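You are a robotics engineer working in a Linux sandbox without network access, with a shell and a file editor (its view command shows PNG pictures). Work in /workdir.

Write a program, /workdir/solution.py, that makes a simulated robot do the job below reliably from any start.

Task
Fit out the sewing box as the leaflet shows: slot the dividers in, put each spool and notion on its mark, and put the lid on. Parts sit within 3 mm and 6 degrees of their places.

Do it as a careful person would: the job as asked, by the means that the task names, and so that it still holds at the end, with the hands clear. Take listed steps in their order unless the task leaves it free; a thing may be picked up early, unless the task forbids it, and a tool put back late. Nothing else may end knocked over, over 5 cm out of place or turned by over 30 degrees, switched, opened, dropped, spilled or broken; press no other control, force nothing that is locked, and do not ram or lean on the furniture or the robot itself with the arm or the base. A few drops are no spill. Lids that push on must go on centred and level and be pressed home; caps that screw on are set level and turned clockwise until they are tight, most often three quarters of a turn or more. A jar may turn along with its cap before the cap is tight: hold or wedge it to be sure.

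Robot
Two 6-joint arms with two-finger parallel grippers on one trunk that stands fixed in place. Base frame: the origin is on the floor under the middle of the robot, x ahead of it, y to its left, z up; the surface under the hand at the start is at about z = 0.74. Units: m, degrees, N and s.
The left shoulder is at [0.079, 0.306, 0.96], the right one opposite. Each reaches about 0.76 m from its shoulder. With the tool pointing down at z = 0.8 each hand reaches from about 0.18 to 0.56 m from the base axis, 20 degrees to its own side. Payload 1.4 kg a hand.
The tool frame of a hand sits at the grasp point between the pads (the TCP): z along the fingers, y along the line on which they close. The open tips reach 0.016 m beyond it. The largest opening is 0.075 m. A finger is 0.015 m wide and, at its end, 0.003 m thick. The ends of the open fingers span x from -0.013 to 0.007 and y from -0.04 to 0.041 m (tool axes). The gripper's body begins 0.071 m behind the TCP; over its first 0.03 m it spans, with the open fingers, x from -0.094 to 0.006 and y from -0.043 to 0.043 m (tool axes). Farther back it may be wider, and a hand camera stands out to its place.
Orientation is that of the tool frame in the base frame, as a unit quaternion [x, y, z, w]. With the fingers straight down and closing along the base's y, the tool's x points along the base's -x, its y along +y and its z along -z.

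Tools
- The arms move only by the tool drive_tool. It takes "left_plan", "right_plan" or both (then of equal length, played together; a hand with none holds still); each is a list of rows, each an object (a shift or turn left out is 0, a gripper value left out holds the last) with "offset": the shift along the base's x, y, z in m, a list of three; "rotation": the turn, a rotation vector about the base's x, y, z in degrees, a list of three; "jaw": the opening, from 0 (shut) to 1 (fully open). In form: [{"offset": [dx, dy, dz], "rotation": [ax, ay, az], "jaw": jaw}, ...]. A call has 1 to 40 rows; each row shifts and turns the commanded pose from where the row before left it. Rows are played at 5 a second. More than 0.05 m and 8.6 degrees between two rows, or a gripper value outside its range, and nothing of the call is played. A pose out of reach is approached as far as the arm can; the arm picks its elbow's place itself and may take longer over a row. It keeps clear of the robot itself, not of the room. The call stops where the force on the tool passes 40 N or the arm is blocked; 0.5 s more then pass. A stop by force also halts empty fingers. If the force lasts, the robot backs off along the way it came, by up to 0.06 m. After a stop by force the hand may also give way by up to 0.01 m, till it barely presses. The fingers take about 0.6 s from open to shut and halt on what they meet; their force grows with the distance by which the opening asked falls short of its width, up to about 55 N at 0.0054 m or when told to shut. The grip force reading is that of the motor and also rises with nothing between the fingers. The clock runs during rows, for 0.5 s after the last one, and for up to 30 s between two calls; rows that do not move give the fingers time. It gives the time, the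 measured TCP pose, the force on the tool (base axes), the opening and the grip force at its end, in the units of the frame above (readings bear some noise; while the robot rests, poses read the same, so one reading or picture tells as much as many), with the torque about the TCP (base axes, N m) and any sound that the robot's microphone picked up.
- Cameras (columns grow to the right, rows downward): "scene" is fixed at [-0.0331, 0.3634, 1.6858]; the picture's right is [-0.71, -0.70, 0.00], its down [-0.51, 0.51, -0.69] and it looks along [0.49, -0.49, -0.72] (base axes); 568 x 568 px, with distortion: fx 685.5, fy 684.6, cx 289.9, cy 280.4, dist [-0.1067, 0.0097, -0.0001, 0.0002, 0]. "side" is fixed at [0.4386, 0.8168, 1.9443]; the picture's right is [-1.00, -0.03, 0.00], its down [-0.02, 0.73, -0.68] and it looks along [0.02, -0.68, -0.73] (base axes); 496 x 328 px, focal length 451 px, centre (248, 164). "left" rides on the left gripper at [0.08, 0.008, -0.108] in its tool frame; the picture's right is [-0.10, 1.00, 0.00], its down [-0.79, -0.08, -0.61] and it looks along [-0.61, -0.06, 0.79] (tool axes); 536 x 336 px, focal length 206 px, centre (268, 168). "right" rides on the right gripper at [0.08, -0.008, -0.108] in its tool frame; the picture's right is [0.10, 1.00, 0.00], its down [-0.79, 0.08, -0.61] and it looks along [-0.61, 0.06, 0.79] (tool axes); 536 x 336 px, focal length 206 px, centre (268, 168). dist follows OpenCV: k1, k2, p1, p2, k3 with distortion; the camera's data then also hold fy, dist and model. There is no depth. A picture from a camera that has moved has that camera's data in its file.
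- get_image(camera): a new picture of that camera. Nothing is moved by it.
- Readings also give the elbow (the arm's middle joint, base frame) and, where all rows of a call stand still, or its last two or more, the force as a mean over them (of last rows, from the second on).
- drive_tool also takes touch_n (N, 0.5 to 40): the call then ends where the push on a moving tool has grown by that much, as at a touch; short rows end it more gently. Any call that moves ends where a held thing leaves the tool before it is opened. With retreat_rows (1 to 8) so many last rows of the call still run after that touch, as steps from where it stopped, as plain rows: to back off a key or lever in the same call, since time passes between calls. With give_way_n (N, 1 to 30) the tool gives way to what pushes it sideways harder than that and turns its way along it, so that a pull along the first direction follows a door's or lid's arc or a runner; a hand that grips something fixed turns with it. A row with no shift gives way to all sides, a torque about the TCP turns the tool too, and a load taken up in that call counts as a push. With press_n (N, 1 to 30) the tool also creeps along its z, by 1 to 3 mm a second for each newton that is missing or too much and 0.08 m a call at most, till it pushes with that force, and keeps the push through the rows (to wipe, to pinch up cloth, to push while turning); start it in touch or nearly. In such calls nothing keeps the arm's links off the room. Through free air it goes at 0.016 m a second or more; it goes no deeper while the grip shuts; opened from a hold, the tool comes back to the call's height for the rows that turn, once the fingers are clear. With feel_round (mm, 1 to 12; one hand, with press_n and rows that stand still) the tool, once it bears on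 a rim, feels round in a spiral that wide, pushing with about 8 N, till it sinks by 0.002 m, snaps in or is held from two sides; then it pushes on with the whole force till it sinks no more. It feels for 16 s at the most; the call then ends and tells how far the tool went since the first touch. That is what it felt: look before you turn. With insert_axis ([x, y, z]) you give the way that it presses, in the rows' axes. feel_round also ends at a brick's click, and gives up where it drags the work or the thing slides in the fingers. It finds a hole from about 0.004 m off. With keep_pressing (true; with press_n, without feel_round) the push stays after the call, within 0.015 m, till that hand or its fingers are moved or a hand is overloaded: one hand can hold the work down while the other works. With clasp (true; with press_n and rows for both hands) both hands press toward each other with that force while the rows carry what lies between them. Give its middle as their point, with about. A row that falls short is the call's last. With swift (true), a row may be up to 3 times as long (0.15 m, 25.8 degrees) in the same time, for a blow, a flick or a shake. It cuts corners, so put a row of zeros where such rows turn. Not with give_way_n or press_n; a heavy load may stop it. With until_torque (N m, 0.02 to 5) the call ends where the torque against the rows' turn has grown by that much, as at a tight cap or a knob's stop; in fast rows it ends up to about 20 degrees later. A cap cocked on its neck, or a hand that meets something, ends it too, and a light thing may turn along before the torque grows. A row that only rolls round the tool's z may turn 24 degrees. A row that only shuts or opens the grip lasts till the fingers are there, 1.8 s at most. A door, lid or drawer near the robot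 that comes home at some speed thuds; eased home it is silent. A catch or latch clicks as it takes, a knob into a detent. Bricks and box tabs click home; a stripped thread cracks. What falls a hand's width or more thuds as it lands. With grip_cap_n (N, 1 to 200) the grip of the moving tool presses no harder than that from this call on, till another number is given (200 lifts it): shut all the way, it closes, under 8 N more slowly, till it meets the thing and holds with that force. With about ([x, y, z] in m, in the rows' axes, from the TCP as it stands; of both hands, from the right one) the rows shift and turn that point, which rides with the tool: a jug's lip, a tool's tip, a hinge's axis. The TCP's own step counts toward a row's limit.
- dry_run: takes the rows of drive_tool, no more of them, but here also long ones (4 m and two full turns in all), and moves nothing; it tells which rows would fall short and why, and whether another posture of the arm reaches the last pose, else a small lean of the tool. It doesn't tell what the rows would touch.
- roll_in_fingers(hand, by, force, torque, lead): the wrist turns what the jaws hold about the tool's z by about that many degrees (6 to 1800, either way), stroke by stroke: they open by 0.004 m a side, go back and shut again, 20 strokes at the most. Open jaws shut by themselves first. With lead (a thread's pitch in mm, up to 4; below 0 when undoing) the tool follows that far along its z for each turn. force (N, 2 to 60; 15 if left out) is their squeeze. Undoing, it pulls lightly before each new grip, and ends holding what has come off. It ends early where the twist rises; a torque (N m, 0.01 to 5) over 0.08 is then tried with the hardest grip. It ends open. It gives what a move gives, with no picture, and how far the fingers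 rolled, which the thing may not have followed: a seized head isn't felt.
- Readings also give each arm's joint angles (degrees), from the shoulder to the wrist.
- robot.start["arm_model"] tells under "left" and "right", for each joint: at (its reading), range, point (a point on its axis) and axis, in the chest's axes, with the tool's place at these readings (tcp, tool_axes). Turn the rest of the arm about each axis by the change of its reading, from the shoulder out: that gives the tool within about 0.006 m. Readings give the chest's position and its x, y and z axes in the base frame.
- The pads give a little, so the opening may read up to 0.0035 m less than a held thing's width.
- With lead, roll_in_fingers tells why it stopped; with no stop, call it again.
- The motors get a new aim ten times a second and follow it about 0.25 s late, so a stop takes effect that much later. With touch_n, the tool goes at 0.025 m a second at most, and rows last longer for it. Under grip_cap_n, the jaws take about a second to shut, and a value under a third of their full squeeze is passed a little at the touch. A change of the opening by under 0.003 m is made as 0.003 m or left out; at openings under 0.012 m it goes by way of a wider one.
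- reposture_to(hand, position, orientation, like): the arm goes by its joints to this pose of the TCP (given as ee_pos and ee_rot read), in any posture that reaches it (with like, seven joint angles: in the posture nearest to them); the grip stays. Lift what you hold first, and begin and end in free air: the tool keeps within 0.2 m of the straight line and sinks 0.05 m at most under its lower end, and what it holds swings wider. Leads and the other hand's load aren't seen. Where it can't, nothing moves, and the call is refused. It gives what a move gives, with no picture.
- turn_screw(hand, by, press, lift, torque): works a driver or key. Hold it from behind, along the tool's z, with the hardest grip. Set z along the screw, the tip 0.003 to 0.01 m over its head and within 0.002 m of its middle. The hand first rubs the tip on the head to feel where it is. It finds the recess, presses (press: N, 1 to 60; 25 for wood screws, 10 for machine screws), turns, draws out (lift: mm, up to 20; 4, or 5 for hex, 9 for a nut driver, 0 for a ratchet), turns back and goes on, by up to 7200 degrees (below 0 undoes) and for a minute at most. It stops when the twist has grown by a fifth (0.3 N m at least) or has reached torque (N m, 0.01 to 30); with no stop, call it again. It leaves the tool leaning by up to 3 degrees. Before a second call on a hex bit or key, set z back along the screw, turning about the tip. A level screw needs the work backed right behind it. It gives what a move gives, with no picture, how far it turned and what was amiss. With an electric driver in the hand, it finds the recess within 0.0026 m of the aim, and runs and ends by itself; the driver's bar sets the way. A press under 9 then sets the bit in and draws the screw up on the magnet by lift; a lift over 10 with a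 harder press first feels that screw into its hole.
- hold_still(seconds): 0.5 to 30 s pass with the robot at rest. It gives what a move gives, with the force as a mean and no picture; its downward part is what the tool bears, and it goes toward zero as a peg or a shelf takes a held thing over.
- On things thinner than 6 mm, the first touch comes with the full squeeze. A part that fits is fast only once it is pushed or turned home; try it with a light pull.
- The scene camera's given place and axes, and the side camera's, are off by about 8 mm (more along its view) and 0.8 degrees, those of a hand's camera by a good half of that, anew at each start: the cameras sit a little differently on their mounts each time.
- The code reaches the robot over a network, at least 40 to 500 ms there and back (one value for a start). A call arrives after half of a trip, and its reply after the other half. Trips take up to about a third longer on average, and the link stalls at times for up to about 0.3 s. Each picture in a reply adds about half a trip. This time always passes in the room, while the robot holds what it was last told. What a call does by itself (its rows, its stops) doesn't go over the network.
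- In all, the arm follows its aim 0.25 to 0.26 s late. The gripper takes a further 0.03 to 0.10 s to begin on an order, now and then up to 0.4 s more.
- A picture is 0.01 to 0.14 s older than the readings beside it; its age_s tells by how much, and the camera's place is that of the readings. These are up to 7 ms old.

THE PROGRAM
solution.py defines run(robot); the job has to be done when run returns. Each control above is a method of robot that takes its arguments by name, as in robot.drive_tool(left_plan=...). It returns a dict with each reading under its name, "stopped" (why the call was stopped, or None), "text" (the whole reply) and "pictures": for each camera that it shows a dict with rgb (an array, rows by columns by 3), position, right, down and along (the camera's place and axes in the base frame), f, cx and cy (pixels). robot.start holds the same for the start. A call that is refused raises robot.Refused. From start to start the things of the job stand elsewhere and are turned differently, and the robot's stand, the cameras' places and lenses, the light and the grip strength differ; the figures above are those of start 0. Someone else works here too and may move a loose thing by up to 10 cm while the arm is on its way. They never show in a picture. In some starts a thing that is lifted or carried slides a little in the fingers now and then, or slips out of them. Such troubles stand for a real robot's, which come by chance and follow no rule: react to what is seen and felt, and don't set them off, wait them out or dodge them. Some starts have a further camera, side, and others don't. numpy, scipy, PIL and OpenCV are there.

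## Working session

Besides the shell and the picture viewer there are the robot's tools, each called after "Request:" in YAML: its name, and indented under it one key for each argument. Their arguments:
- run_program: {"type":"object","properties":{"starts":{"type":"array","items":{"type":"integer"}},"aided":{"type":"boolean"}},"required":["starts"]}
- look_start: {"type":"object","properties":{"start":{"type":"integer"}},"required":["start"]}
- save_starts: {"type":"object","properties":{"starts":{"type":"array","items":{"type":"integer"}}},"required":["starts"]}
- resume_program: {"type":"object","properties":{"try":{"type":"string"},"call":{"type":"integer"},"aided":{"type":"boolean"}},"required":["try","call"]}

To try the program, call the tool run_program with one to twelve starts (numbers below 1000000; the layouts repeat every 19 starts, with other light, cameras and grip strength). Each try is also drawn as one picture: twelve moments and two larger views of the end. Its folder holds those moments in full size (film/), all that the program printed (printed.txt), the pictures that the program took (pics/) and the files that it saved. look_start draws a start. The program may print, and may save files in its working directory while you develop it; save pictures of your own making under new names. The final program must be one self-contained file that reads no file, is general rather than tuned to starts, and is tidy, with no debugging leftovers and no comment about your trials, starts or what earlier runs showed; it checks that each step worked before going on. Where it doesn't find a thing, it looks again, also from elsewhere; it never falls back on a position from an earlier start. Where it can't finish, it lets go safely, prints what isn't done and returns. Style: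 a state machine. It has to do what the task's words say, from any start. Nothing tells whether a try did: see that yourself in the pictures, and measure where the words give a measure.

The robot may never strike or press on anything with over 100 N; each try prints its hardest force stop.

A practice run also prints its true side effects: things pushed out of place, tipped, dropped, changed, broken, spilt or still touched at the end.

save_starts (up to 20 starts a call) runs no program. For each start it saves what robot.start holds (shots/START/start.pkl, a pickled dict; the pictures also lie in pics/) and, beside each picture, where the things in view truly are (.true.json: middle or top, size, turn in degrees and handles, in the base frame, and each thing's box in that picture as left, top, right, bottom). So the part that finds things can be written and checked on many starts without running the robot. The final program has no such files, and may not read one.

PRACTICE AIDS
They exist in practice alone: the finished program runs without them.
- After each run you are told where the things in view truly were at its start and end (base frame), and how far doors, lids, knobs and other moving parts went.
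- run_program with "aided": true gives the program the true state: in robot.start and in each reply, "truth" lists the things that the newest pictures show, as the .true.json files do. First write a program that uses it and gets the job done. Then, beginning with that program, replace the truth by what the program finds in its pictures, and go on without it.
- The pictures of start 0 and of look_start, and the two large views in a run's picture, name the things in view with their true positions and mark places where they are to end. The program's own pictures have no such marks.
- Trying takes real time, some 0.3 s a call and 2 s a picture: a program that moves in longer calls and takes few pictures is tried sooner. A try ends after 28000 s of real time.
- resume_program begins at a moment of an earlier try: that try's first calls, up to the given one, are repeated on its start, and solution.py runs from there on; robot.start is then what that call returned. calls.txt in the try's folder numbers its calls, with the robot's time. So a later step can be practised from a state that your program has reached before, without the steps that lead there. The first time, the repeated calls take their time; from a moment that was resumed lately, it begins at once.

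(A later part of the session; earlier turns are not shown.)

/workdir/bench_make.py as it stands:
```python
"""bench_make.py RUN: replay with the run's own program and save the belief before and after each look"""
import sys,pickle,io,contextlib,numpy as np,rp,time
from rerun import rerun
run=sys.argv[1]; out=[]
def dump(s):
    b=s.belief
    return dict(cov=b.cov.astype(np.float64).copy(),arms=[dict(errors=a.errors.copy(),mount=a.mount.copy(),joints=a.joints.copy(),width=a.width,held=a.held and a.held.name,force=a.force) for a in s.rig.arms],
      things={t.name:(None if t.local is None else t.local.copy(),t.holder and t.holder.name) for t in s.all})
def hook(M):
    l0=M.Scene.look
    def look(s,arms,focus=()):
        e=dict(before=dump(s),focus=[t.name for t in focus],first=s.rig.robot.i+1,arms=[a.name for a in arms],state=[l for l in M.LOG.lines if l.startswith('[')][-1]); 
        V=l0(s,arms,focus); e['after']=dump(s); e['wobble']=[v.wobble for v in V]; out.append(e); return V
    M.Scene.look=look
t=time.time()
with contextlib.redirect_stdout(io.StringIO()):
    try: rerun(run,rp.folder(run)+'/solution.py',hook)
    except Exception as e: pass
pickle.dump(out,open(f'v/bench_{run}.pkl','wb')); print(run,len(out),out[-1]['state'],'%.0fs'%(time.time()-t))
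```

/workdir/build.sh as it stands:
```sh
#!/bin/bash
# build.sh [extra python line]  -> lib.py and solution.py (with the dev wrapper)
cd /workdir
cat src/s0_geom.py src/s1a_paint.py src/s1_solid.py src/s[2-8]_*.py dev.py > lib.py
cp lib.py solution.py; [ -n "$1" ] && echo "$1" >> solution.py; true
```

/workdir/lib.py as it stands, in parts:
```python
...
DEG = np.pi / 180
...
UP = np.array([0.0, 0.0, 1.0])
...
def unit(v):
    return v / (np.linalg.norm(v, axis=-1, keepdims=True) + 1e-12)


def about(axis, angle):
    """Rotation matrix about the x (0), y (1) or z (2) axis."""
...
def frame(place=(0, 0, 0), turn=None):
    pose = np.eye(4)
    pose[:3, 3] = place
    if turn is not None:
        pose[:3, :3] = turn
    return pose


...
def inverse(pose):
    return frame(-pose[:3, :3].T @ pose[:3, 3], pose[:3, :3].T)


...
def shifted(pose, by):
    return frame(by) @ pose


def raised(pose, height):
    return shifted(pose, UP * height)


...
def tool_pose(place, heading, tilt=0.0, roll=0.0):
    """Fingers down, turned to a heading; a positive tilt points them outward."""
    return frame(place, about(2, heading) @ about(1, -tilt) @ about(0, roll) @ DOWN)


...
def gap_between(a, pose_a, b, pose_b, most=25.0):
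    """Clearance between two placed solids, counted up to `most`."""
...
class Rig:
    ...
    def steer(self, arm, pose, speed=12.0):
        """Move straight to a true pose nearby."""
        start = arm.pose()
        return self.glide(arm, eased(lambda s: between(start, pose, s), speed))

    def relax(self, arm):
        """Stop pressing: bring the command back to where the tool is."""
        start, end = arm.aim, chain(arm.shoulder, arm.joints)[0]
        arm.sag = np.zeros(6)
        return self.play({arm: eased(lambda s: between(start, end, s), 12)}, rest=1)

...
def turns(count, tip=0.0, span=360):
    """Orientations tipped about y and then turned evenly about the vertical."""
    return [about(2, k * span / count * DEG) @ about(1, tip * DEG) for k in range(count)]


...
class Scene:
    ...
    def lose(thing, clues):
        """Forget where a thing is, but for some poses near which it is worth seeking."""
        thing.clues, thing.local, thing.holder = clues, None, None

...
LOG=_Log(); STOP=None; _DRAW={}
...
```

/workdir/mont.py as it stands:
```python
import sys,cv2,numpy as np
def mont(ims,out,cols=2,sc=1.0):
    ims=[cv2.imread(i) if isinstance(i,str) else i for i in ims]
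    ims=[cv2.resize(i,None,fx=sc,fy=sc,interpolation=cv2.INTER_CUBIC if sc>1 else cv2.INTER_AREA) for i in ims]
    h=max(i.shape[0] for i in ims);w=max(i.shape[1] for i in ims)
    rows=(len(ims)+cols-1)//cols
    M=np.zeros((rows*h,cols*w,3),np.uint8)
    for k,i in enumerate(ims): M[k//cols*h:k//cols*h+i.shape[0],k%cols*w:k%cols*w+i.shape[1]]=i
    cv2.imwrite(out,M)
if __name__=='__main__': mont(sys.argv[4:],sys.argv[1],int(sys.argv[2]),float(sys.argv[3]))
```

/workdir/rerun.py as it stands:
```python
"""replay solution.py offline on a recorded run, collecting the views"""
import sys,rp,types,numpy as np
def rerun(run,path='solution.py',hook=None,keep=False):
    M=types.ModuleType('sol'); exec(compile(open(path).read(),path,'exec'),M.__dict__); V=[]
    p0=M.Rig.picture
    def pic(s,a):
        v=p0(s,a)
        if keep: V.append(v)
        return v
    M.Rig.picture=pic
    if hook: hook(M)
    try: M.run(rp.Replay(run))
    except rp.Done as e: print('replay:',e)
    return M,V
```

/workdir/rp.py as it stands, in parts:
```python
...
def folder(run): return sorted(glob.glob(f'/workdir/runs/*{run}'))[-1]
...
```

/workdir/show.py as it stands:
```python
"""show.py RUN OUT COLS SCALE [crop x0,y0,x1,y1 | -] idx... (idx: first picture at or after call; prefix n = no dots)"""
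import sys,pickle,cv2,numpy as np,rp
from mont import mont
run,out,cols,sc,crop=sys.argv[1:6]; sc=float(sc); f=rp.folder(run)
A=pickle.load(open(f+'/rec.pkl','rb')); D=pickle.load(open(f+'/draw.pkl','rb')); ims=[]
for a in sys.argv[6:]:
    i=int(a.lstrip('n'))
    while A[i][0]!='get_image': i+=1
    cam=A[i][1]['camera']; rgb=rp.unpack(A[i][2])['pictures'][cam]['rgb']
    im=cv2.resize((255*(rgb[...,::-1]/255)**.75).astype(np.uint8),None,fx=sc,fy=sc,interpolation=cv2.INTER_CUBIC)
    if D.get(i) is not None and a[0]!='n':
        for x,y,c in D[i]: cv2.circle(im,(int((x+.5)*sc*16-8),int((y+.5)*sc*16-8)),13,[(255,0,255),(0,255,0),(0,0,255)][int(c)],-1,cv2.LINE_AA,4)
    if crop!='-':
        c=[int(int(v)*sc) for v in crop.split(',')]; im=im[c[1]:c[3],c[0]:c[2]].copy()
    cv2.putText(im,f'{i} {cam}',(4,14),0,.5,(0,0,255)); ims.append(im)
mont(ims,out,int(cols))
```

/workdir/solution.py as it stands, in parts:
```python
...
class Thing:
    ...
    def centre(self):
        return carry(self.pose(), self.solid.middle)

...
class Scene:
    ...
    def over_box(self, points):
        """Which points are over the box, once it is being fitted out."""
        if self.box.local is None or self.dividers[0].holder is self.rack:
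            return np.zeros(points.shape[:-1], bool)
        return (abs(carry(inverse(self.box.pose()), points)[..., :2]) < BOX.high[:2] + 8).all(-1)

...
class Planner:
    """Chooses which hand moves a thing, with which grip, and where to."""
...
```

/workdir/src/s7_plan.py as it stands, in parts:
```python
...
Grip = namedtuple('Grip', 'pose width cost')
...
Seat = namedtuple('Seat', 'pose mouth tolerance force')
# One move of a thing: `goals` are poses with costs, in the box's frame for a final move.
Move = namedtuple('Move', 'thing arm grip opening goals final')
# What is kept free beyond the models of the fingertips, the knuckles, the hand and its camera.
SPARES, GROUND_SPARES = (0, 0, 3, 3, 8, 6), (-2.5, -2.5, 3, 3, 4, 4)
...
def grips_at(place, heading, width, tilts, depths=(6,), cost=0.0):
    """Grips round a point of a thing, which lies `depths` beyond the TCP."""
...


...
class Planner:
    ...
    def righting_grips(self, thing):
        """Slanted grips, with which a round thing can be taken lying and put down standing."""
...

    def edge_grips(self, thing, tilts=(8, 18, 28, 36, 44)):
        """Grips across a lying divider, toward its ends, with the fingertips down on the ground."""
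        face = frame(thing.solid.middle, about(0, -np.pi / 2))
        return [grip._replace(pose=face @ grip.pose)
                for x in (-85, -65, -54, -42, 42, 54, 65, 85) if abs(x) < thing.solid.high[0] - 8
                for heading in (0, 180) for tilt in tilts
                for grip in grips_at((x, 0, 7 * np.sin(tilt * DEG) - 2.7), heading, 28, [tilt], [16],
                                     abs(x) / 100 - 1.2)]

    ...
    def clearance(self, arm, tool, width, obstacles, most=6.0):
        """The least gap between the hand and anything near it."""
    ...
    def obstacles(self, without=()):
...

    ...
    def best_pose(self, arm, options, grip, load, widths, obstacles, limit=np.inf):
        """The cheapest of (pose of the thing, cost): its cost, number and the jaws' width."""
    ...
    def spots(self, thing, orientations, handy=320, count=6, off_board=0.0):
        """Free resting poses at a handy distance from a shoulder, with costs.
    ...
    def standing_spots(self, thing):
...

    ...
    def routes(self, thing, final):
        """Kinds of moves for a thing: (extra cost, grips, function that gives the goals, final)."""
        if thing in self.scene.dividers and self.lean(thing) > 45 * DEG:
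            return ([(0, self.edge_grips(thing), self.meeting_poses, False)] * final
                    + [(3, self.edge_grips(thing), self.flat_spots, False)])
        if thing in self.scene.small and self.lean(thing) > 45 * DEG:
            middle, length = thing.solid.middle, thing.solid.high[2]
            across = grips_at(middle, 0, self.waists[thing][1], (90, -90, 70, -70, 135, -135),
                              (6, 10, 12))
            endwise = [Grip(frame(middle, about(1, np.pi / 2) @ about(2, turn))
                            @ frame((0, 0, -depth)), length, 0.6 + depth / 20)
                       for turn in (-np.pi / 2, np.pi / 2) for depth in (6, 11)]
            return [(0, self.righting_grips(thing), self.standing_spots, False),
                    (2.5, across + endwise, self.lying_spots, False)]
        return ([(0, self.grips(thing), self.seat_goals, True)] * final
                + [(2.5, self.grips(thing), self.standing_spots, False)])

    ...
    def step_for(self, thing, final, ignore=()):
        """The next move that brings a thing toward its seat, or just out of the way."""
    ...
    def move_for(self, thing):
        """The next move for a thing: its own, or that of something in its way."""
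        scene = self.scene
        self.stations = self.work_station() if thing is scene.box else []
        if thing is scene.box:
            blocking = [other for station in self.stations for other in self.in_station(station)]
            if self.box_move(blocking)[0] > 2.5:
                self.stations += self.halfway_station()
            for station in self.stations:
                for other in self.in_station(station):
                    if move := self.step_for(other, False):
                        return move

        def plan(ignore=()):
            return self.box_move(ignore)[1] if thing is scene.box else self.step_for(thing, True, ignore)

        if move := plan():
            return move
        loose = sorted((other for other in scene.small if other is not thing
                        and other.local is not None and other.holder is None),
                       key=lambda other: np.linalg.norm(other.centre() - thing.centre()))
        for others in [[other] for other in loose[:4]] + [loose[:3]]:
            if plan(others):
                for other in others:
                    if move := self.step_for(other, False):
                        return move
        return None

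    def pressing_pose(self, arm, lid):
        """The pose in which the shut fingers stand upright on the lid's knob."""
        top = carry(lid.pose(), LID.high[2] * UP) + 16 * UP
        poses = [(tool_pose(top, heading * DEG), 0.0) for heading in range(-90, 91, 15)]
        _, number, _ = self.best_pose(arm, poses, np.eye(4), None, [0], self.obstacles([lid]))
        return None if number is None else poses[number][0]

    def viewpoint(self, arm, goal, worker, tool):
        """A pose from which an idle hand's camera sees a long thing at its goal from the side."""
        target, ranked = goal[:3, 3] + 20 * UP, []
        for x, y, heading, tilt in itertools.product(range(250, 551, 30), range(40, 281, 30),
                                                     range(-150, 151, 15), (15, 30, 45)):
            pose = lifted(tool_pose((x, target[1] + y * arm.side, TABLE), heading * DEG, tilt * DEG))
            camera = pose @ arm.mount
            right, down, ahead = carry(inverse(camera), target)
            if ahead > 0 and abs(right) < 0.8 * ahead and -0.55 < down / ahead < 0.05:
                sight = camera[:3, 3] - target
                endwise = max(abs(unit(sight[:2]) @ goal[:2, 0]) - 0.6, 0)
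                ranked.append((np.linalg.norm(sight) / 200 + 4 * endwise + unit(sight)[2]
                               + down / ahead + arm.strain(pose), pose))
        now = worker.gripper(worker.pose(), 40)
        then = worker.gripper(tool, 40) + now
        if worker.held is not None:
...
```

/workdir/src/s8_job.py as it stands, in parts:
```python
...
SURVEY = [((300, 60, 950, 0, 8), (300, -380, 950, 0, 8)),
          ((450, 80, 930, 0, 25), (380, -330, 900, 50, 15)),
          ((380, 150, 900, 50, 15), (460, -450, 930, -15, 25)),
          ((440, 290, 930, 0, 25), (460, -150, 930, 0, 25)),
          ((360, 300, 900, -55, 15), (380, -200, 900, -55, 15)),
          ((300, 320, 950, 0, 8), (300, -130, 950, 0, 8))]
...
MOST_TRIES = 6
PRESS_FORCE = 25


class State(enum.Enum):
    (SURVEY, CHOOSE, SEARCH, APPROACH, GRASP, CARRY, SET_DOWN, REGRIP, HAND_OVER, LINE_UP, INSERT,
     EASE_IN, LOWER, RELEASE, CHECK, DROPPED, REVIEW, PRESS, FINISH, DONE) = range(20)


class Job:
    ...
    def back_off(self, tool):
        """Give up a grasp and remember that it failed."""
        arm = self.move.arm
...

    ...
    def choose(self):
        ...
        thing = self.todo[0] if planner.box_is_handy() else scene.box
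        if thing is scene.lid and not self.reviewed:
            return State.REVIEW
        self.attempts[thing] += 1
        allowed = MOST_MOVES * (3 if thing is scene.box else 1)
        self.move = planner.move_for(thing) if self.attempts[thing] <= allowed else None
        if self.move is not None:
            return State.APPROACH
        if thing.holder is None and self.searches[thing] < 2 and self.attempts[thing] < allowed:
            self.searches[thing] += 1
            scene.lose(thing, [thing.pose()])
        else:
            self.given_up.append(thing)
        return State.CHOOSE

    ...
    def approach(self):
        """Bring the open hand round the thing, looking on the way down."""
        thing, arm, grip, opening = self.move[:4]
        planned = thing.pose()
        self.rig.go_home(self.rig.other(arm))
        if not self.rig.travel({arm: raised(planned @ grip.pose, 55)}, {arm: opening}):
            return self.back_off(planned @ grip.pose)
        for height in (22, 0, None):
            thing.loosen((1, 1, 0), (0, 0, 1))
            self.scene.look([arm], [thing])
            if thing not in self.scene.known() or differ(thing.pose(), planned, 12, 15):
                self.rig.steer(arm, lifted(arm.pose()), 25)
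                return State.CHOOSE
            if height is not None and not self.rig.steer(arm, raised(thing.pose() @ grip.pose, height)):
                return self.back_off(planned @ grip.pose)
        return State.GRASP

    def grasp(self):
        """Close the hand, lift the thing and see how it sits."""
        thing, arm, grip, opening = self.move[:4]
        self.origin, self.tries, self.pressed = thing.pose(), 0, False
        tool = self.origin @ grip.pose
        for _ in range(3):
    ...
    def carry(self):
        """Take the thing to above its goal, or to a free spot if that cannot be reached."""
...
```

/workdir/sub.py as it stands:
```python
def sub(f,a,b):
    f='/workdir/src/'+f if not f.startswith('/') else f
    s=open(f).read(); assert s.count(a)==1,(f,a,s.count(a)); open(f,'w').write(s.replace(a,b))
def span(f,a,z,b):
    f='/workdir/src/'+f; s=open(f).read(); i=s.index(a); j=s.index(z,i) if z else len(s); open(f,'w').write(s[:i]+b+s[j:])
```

```bash
cd /workdir; export OMP_NUM_THREADS=1 OPENBLAS_NUM_THREADS=1; cat > stuck_make.py <<'E'
"""stuck_make.py RUN: replay and save the belief wherever no move was found"""
import sys,pickle,io,contextlib,numpy as np,rp,time
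from rerun import rerun
run=sys.argv[1]; out=[]
exec(''.join(open('bench_make.py').readlines()[4:8]))
def hook(M):
    m0=M.Planner.move_for
    def move_for(s,thing):
        d=dump(s.scene); t=time.time(); m=m0(s,thing)
        if m is None or thing in s.scene.small and s.scene.over_box(thing.centre()):
            out.append(dict(before=d,focus=[thing.name],first=s.scene.rig.robot.i+1,arms=[],ok=m is not None,cpu=time.time()-t)); pickle.dump(out,open(f'v/bench_{run}.pkl','wb'))
        return m
    M.Planner.move_for=move_for
with contextlib.redirect_stdout(io.StringIO()):
    try: rerun(run,rp.folder(run)+'/solution.py',hook)
    except BaseException as e: pass
print(run,[(e['first'],e['focus'][0],e['ok'],round(e['cpu'])) for e in out])
E
python3 stuck_make.py 032_start212 > v/o1 2>&1 & python3 stuck_make.py 032_start214 > v/o2 2>&1; wait; cat v/o1 v/o2
```

```text
Still running in the background as job /tmp/bash_jobs.1000/f49a44c9b5ca (pid 13635).
```

```bash
cd /workdir; ls runs/032_start212/film | tail -3; python3 show.py 032_start212 v/a.png 2 1.6 - n1395 n1397
```

```text
09_2212s.png
10_3037s.png
11_3414s.png
```

View /workdir/v/a.png

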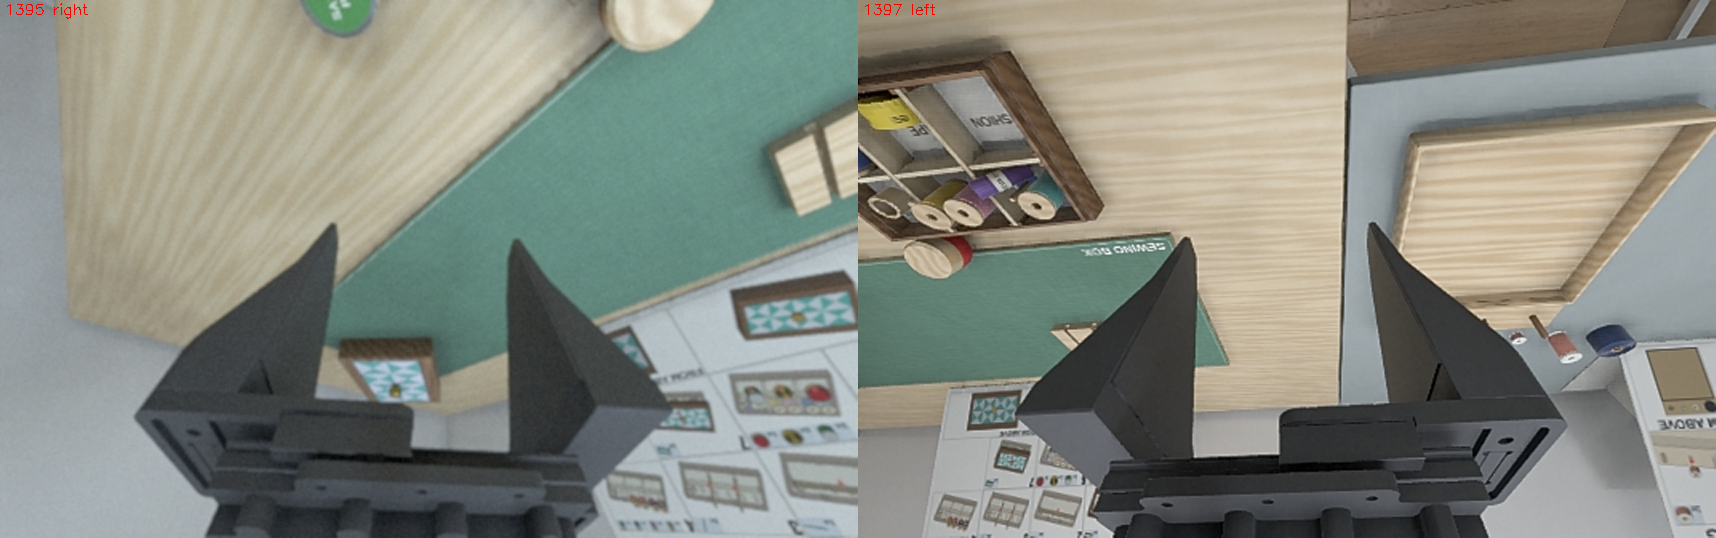

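```bash
cd /workdir; python3 - <<'E'
from sub import sub,span
sub('s7_plan.py','''    def edge_grips(self, thing, tilts''','''    def endwise_grips(self, thing):
        """Grips on both ends of a round thing."""
        return [Grip(frame(thing.solid.middle, about(1, np.pi / 2) @ about(2, turn)) @ frame((0, 0, -depth)),
                     thing.solid.high[2], 0.6 + depth / 20)
                for turn in (-np.pi / 2, np.pi / 2) for depth in (6, 11)]

    def edge_grips(self, thing, tilts''')
span('s7_plan.py','''            middle, length = thing.solid.middle, thing.solid.high[2]
''','''        return ([(0, self.grips(thing), self.seat_goals, True)]''','''            across = grips_at(thing.solid.middle, 0, self.waists[thing][1], (90, -90, 70, -70, 135, -135),
                              (6, 10, 12))
            return [(0, self.righting_grips(thing), self.standing_spots, False),
                    (2.5, across + self.endwise_grips(thing), self.lying_spots, False)]
''')
sub('s7_plan.py','''                    if move := self.step_for(other, False):
                        return move
        return None
''','''                    if move := self.step_for(other, False):
                        return move
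        return self.rescue(thing) or self.drag(thing) if thing in scene.small else None

    def rescue(self, thing):
        """The Move that takes a round thing out of a tight place by whatever grip fits, or None."""
        pose, sources, length = thing.pose(), self.sources(thing), thing.solid.high[2]
        starts, around = [(pose @ source, 0.0) for source in sources], self.obstacles()
        grips = self.endwise_grips(thing) + [
            grip._replace(cost=(depth - 6) / 5 + abs(height - length / 2) / 20)
            for height in (8, length / 2, length - 8) for depth in (7, 10, 13)
            for grip in grips_at((0, 0, height), 0, self.waists[thing][1], range(-180, 180, 18), [depth])]
        goals = self.standing_spots(thing) + self.spots(
            thing, lambda place: [turn @ pose[:3, :3] for turn in turns(12)])
        limit, best = np.inf, None
        for grip, arm in itertools.product(sorted(grips, key=lambda grip: grip.cost), self.arms):
            load = carry(inverse(grip.pose), thing.solid.points[::3])
            cost, source, opening = self.best_pose(arm, starts, grip.pose, load,
                                                   [grip.width + 9, grip.width + 4], around, limit - grip.cost)
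            if source is not None:
                limit = grip.cost + cost
                best = Move(thing, arm, grip._replace(pose=sources[source] @ grip.pose), opening, goals, False)
        LOG('   plan rescue %.2f' % limit, best and (best.arm.name, best.opening, best.grip.pose[:3, 3], round(np.arccos(-best.grip.pose[2, 2]) / DEG)))  # DEV
        return best if limit < 7 else None

    def drag(self, thing):
        """The Move of shut fingertips that draws a round thing to where it has more room, or None."""
        pose, around = thing.pose(), self.obstacles([thing])

        def room(shift):
            return min(gap_between(thing.solid, shifted(pose, shift + 8 * UP), *other, 8) for other in around)

        shifts = [turn[:, 0] * length for turn in turns(16) for length in (8, 13, 18)]
        shift = max(shifts, key=lambda shift: room(shift) + min(room(shift / 2), 2) - shift @ shift / 300)
        points = carry(pose, thing.solid.points)
        top = points[points[:, 2] > points[:, 2].max() - 1.5].mean(0) - 4 * unit(shift)
        shift = shift + 5 * unit(shift)
        tools = [tool_pose(top, heading * DEG, tilt * DEG) @ frame((0, 0, -16))
                 for heading in range(-180, 180, 15) for tilt in (0, 15)]
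        limit, best = np.inf, None
        for arm in self.arms:
            options = [(tool, 2 * abs(tool[:3, 1] @ unit(shift))) for tool in tools
                       if self.clearance(arm, shifted(tool, shift), 0, around) > 0]
            cost, number, _ = self.best_pose(arm, options, np.eye(4), None, [0], around, limit)
            if number is not None:
                limit, grip = cost, Grip(inverse(pose) @ options[number][0], 0, 0)
                best = Move(thing, arm, grip, 0, [(shifted(pose, shift), 0.0)], False)
        LOG('   plan drag %.2f' % limit, shift, top, room(0 * shift), room(shift - 5 * unit(shift)))  # DEV
        return best
''')
sub('s7_plan.py','''# One move of a thing: `goals` are poses with costs, in the box's frame for a final move.
''','''# One move of a thing: `goals` are poses with costs, in the box's frame for a final move.
# With an `opening` of 0 the thing is not taken but dragged.
''')
sub('s8_job.py','''    (SURVEY, CHOOSE, SEARCH, APPROACH, GRASP, CARRY, SET_DOWN, REGRIP, HAND_OVER, LINE_UP, INSERT,
     EASE_IN, LOWER, RELEASE, CHECK, DROPPED, REVIEW, PRESS, FINISH, DONE) = range(20)''','''    (SURVEY, CHOOSE, SEARCH, APPROACH, DRAG, GRASP, CARRY, SET_DOWN, REGRIP, HAND_OVER, LINE_UP, INSERT,
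     EASE_IN, LOWER, RELEASE, CHECK, DROPPED, REVIEW, PRESS, FINISH, DONE) = range(21)''')
sub('s8_job.py','''                return self.back_off(planned @ grip.pose)
        return State.GRASP
''','''                return self.back_off(planned @ grip.pose)
        return State.GRASP if opening else State.DRAG

    def drag(self):
        """Draw a thing clear of what hems it in, with the shut fingertips bearing on its top."""
        thing, arm, grip = self.move[:3]
        start, goal = thing.pose(), self.move.goals[0][0]
        tool = raised(start @ grip.pose, -DRAG_DEPTH)
        if self.rig.steer(arm, tool, 4):
            LOG('   bearing', arm.force, arm.pose()[:3, 3] - tool[:3, 3])  # DEV
            self.rig.steer(arm, shifted(tool, (goal - start)[:3, 3] * (1, 1, 0)), 3)
            LOG('   dragged', arm.force, arm.pose()[:3, 3] - tool[:3, 3])  # DEV
        self.rig.relax(arm)
        self.scene.lose(thing, [start, goal])
        return self.back_off(tool)
''')
sub('s8_job.py','''PRESS_FORCE = 25
''','''PRESS_FORCE = 25
DRAG_DEPTH = 5
''')
sub('s8_job.py','self.searches[thing] < 2 and self.attempts','not self.searches[thing] and self.attempts')
E
./build.sh; cat /tmp/bash_jobs.1000/f49a44c9b5ca/stdout; cat v/o1 v/o2; ls -la v/bench_032*
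```

```text
032_start212 [(419, 'blue spool', False, 9), (439, 'blue spool', False, 9), (459, 'blue spool', False, 8), (499, 'teal spool', True, 1), (563, 'needle case', False, 8), (583, 'needle case', False, 8), (603, 'needle case', False, 8), (640, 'thimble', False, 9), (660, 'thimble', False, 8), (680, 'thimble', False, 9), (719, 'pin tin', True, 1), (1282, 'measuring tape', False, 10), (1302, 'measuring tape', False, 10), (1322, 'measuring tape', False, 10), (1359, 'pincushion', False, 4), (1379, 'pincushion', False, 4), (1399, 'pincushion', False, 4)]
032_start214 [(220, 'yellow spool', True, 0), (309, 'pink spool', True, 1), (568, 'needle case', True, 0), (634, 'thimble', False, 5), (654, 'thimble', False, 4), (674, 'thimble', False, 4), (815, 'measuring tape', True, 1), (881, 'pincushion', True, 1)]
032_start212 [(419, 'blue spool', False, 9), (439, 'blue spool', False, 9), (459, 'blue spool', False, 8), (499, 'teal spool', True, 1), (563, 'needle case', False, 8), (583, 'needle case', False, 8), (603, 'needle case', False, 8), (640, 'thimble', False, 9), (660, 'thimble', False, 8), (680, 'thimble', False, 9), (719, 'pin tin', True, 1), (1282, 'measuring tape', False, 10), (1302, 'measuring tape', False, 10), (1322, 'measuring tape', False, 10), (1359, 'pincushion', False, 4), (1379, 'pincushion', False, 4), (1399, 'pincushion', False, 4)]
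032_start214 [(220, 'yellow spool', True, 0), (309, 'pink spool', True, 1), (568, 'needle case', True, 0), (634, 'thimble', False, 5), (654, 'thimble', False, 4), (674, 'thimble', False, 4), (815, 'measuring tape', True, 1), (881, 'pincushion', True, 1)]
-rw-r--r-- 1 agent agent 3375074 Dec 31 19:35 v/bench_032_start212.pkl
-rw-r--r-- 1 agent agent 1588478 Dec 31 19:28 v/bench_032_start214.pkl
```

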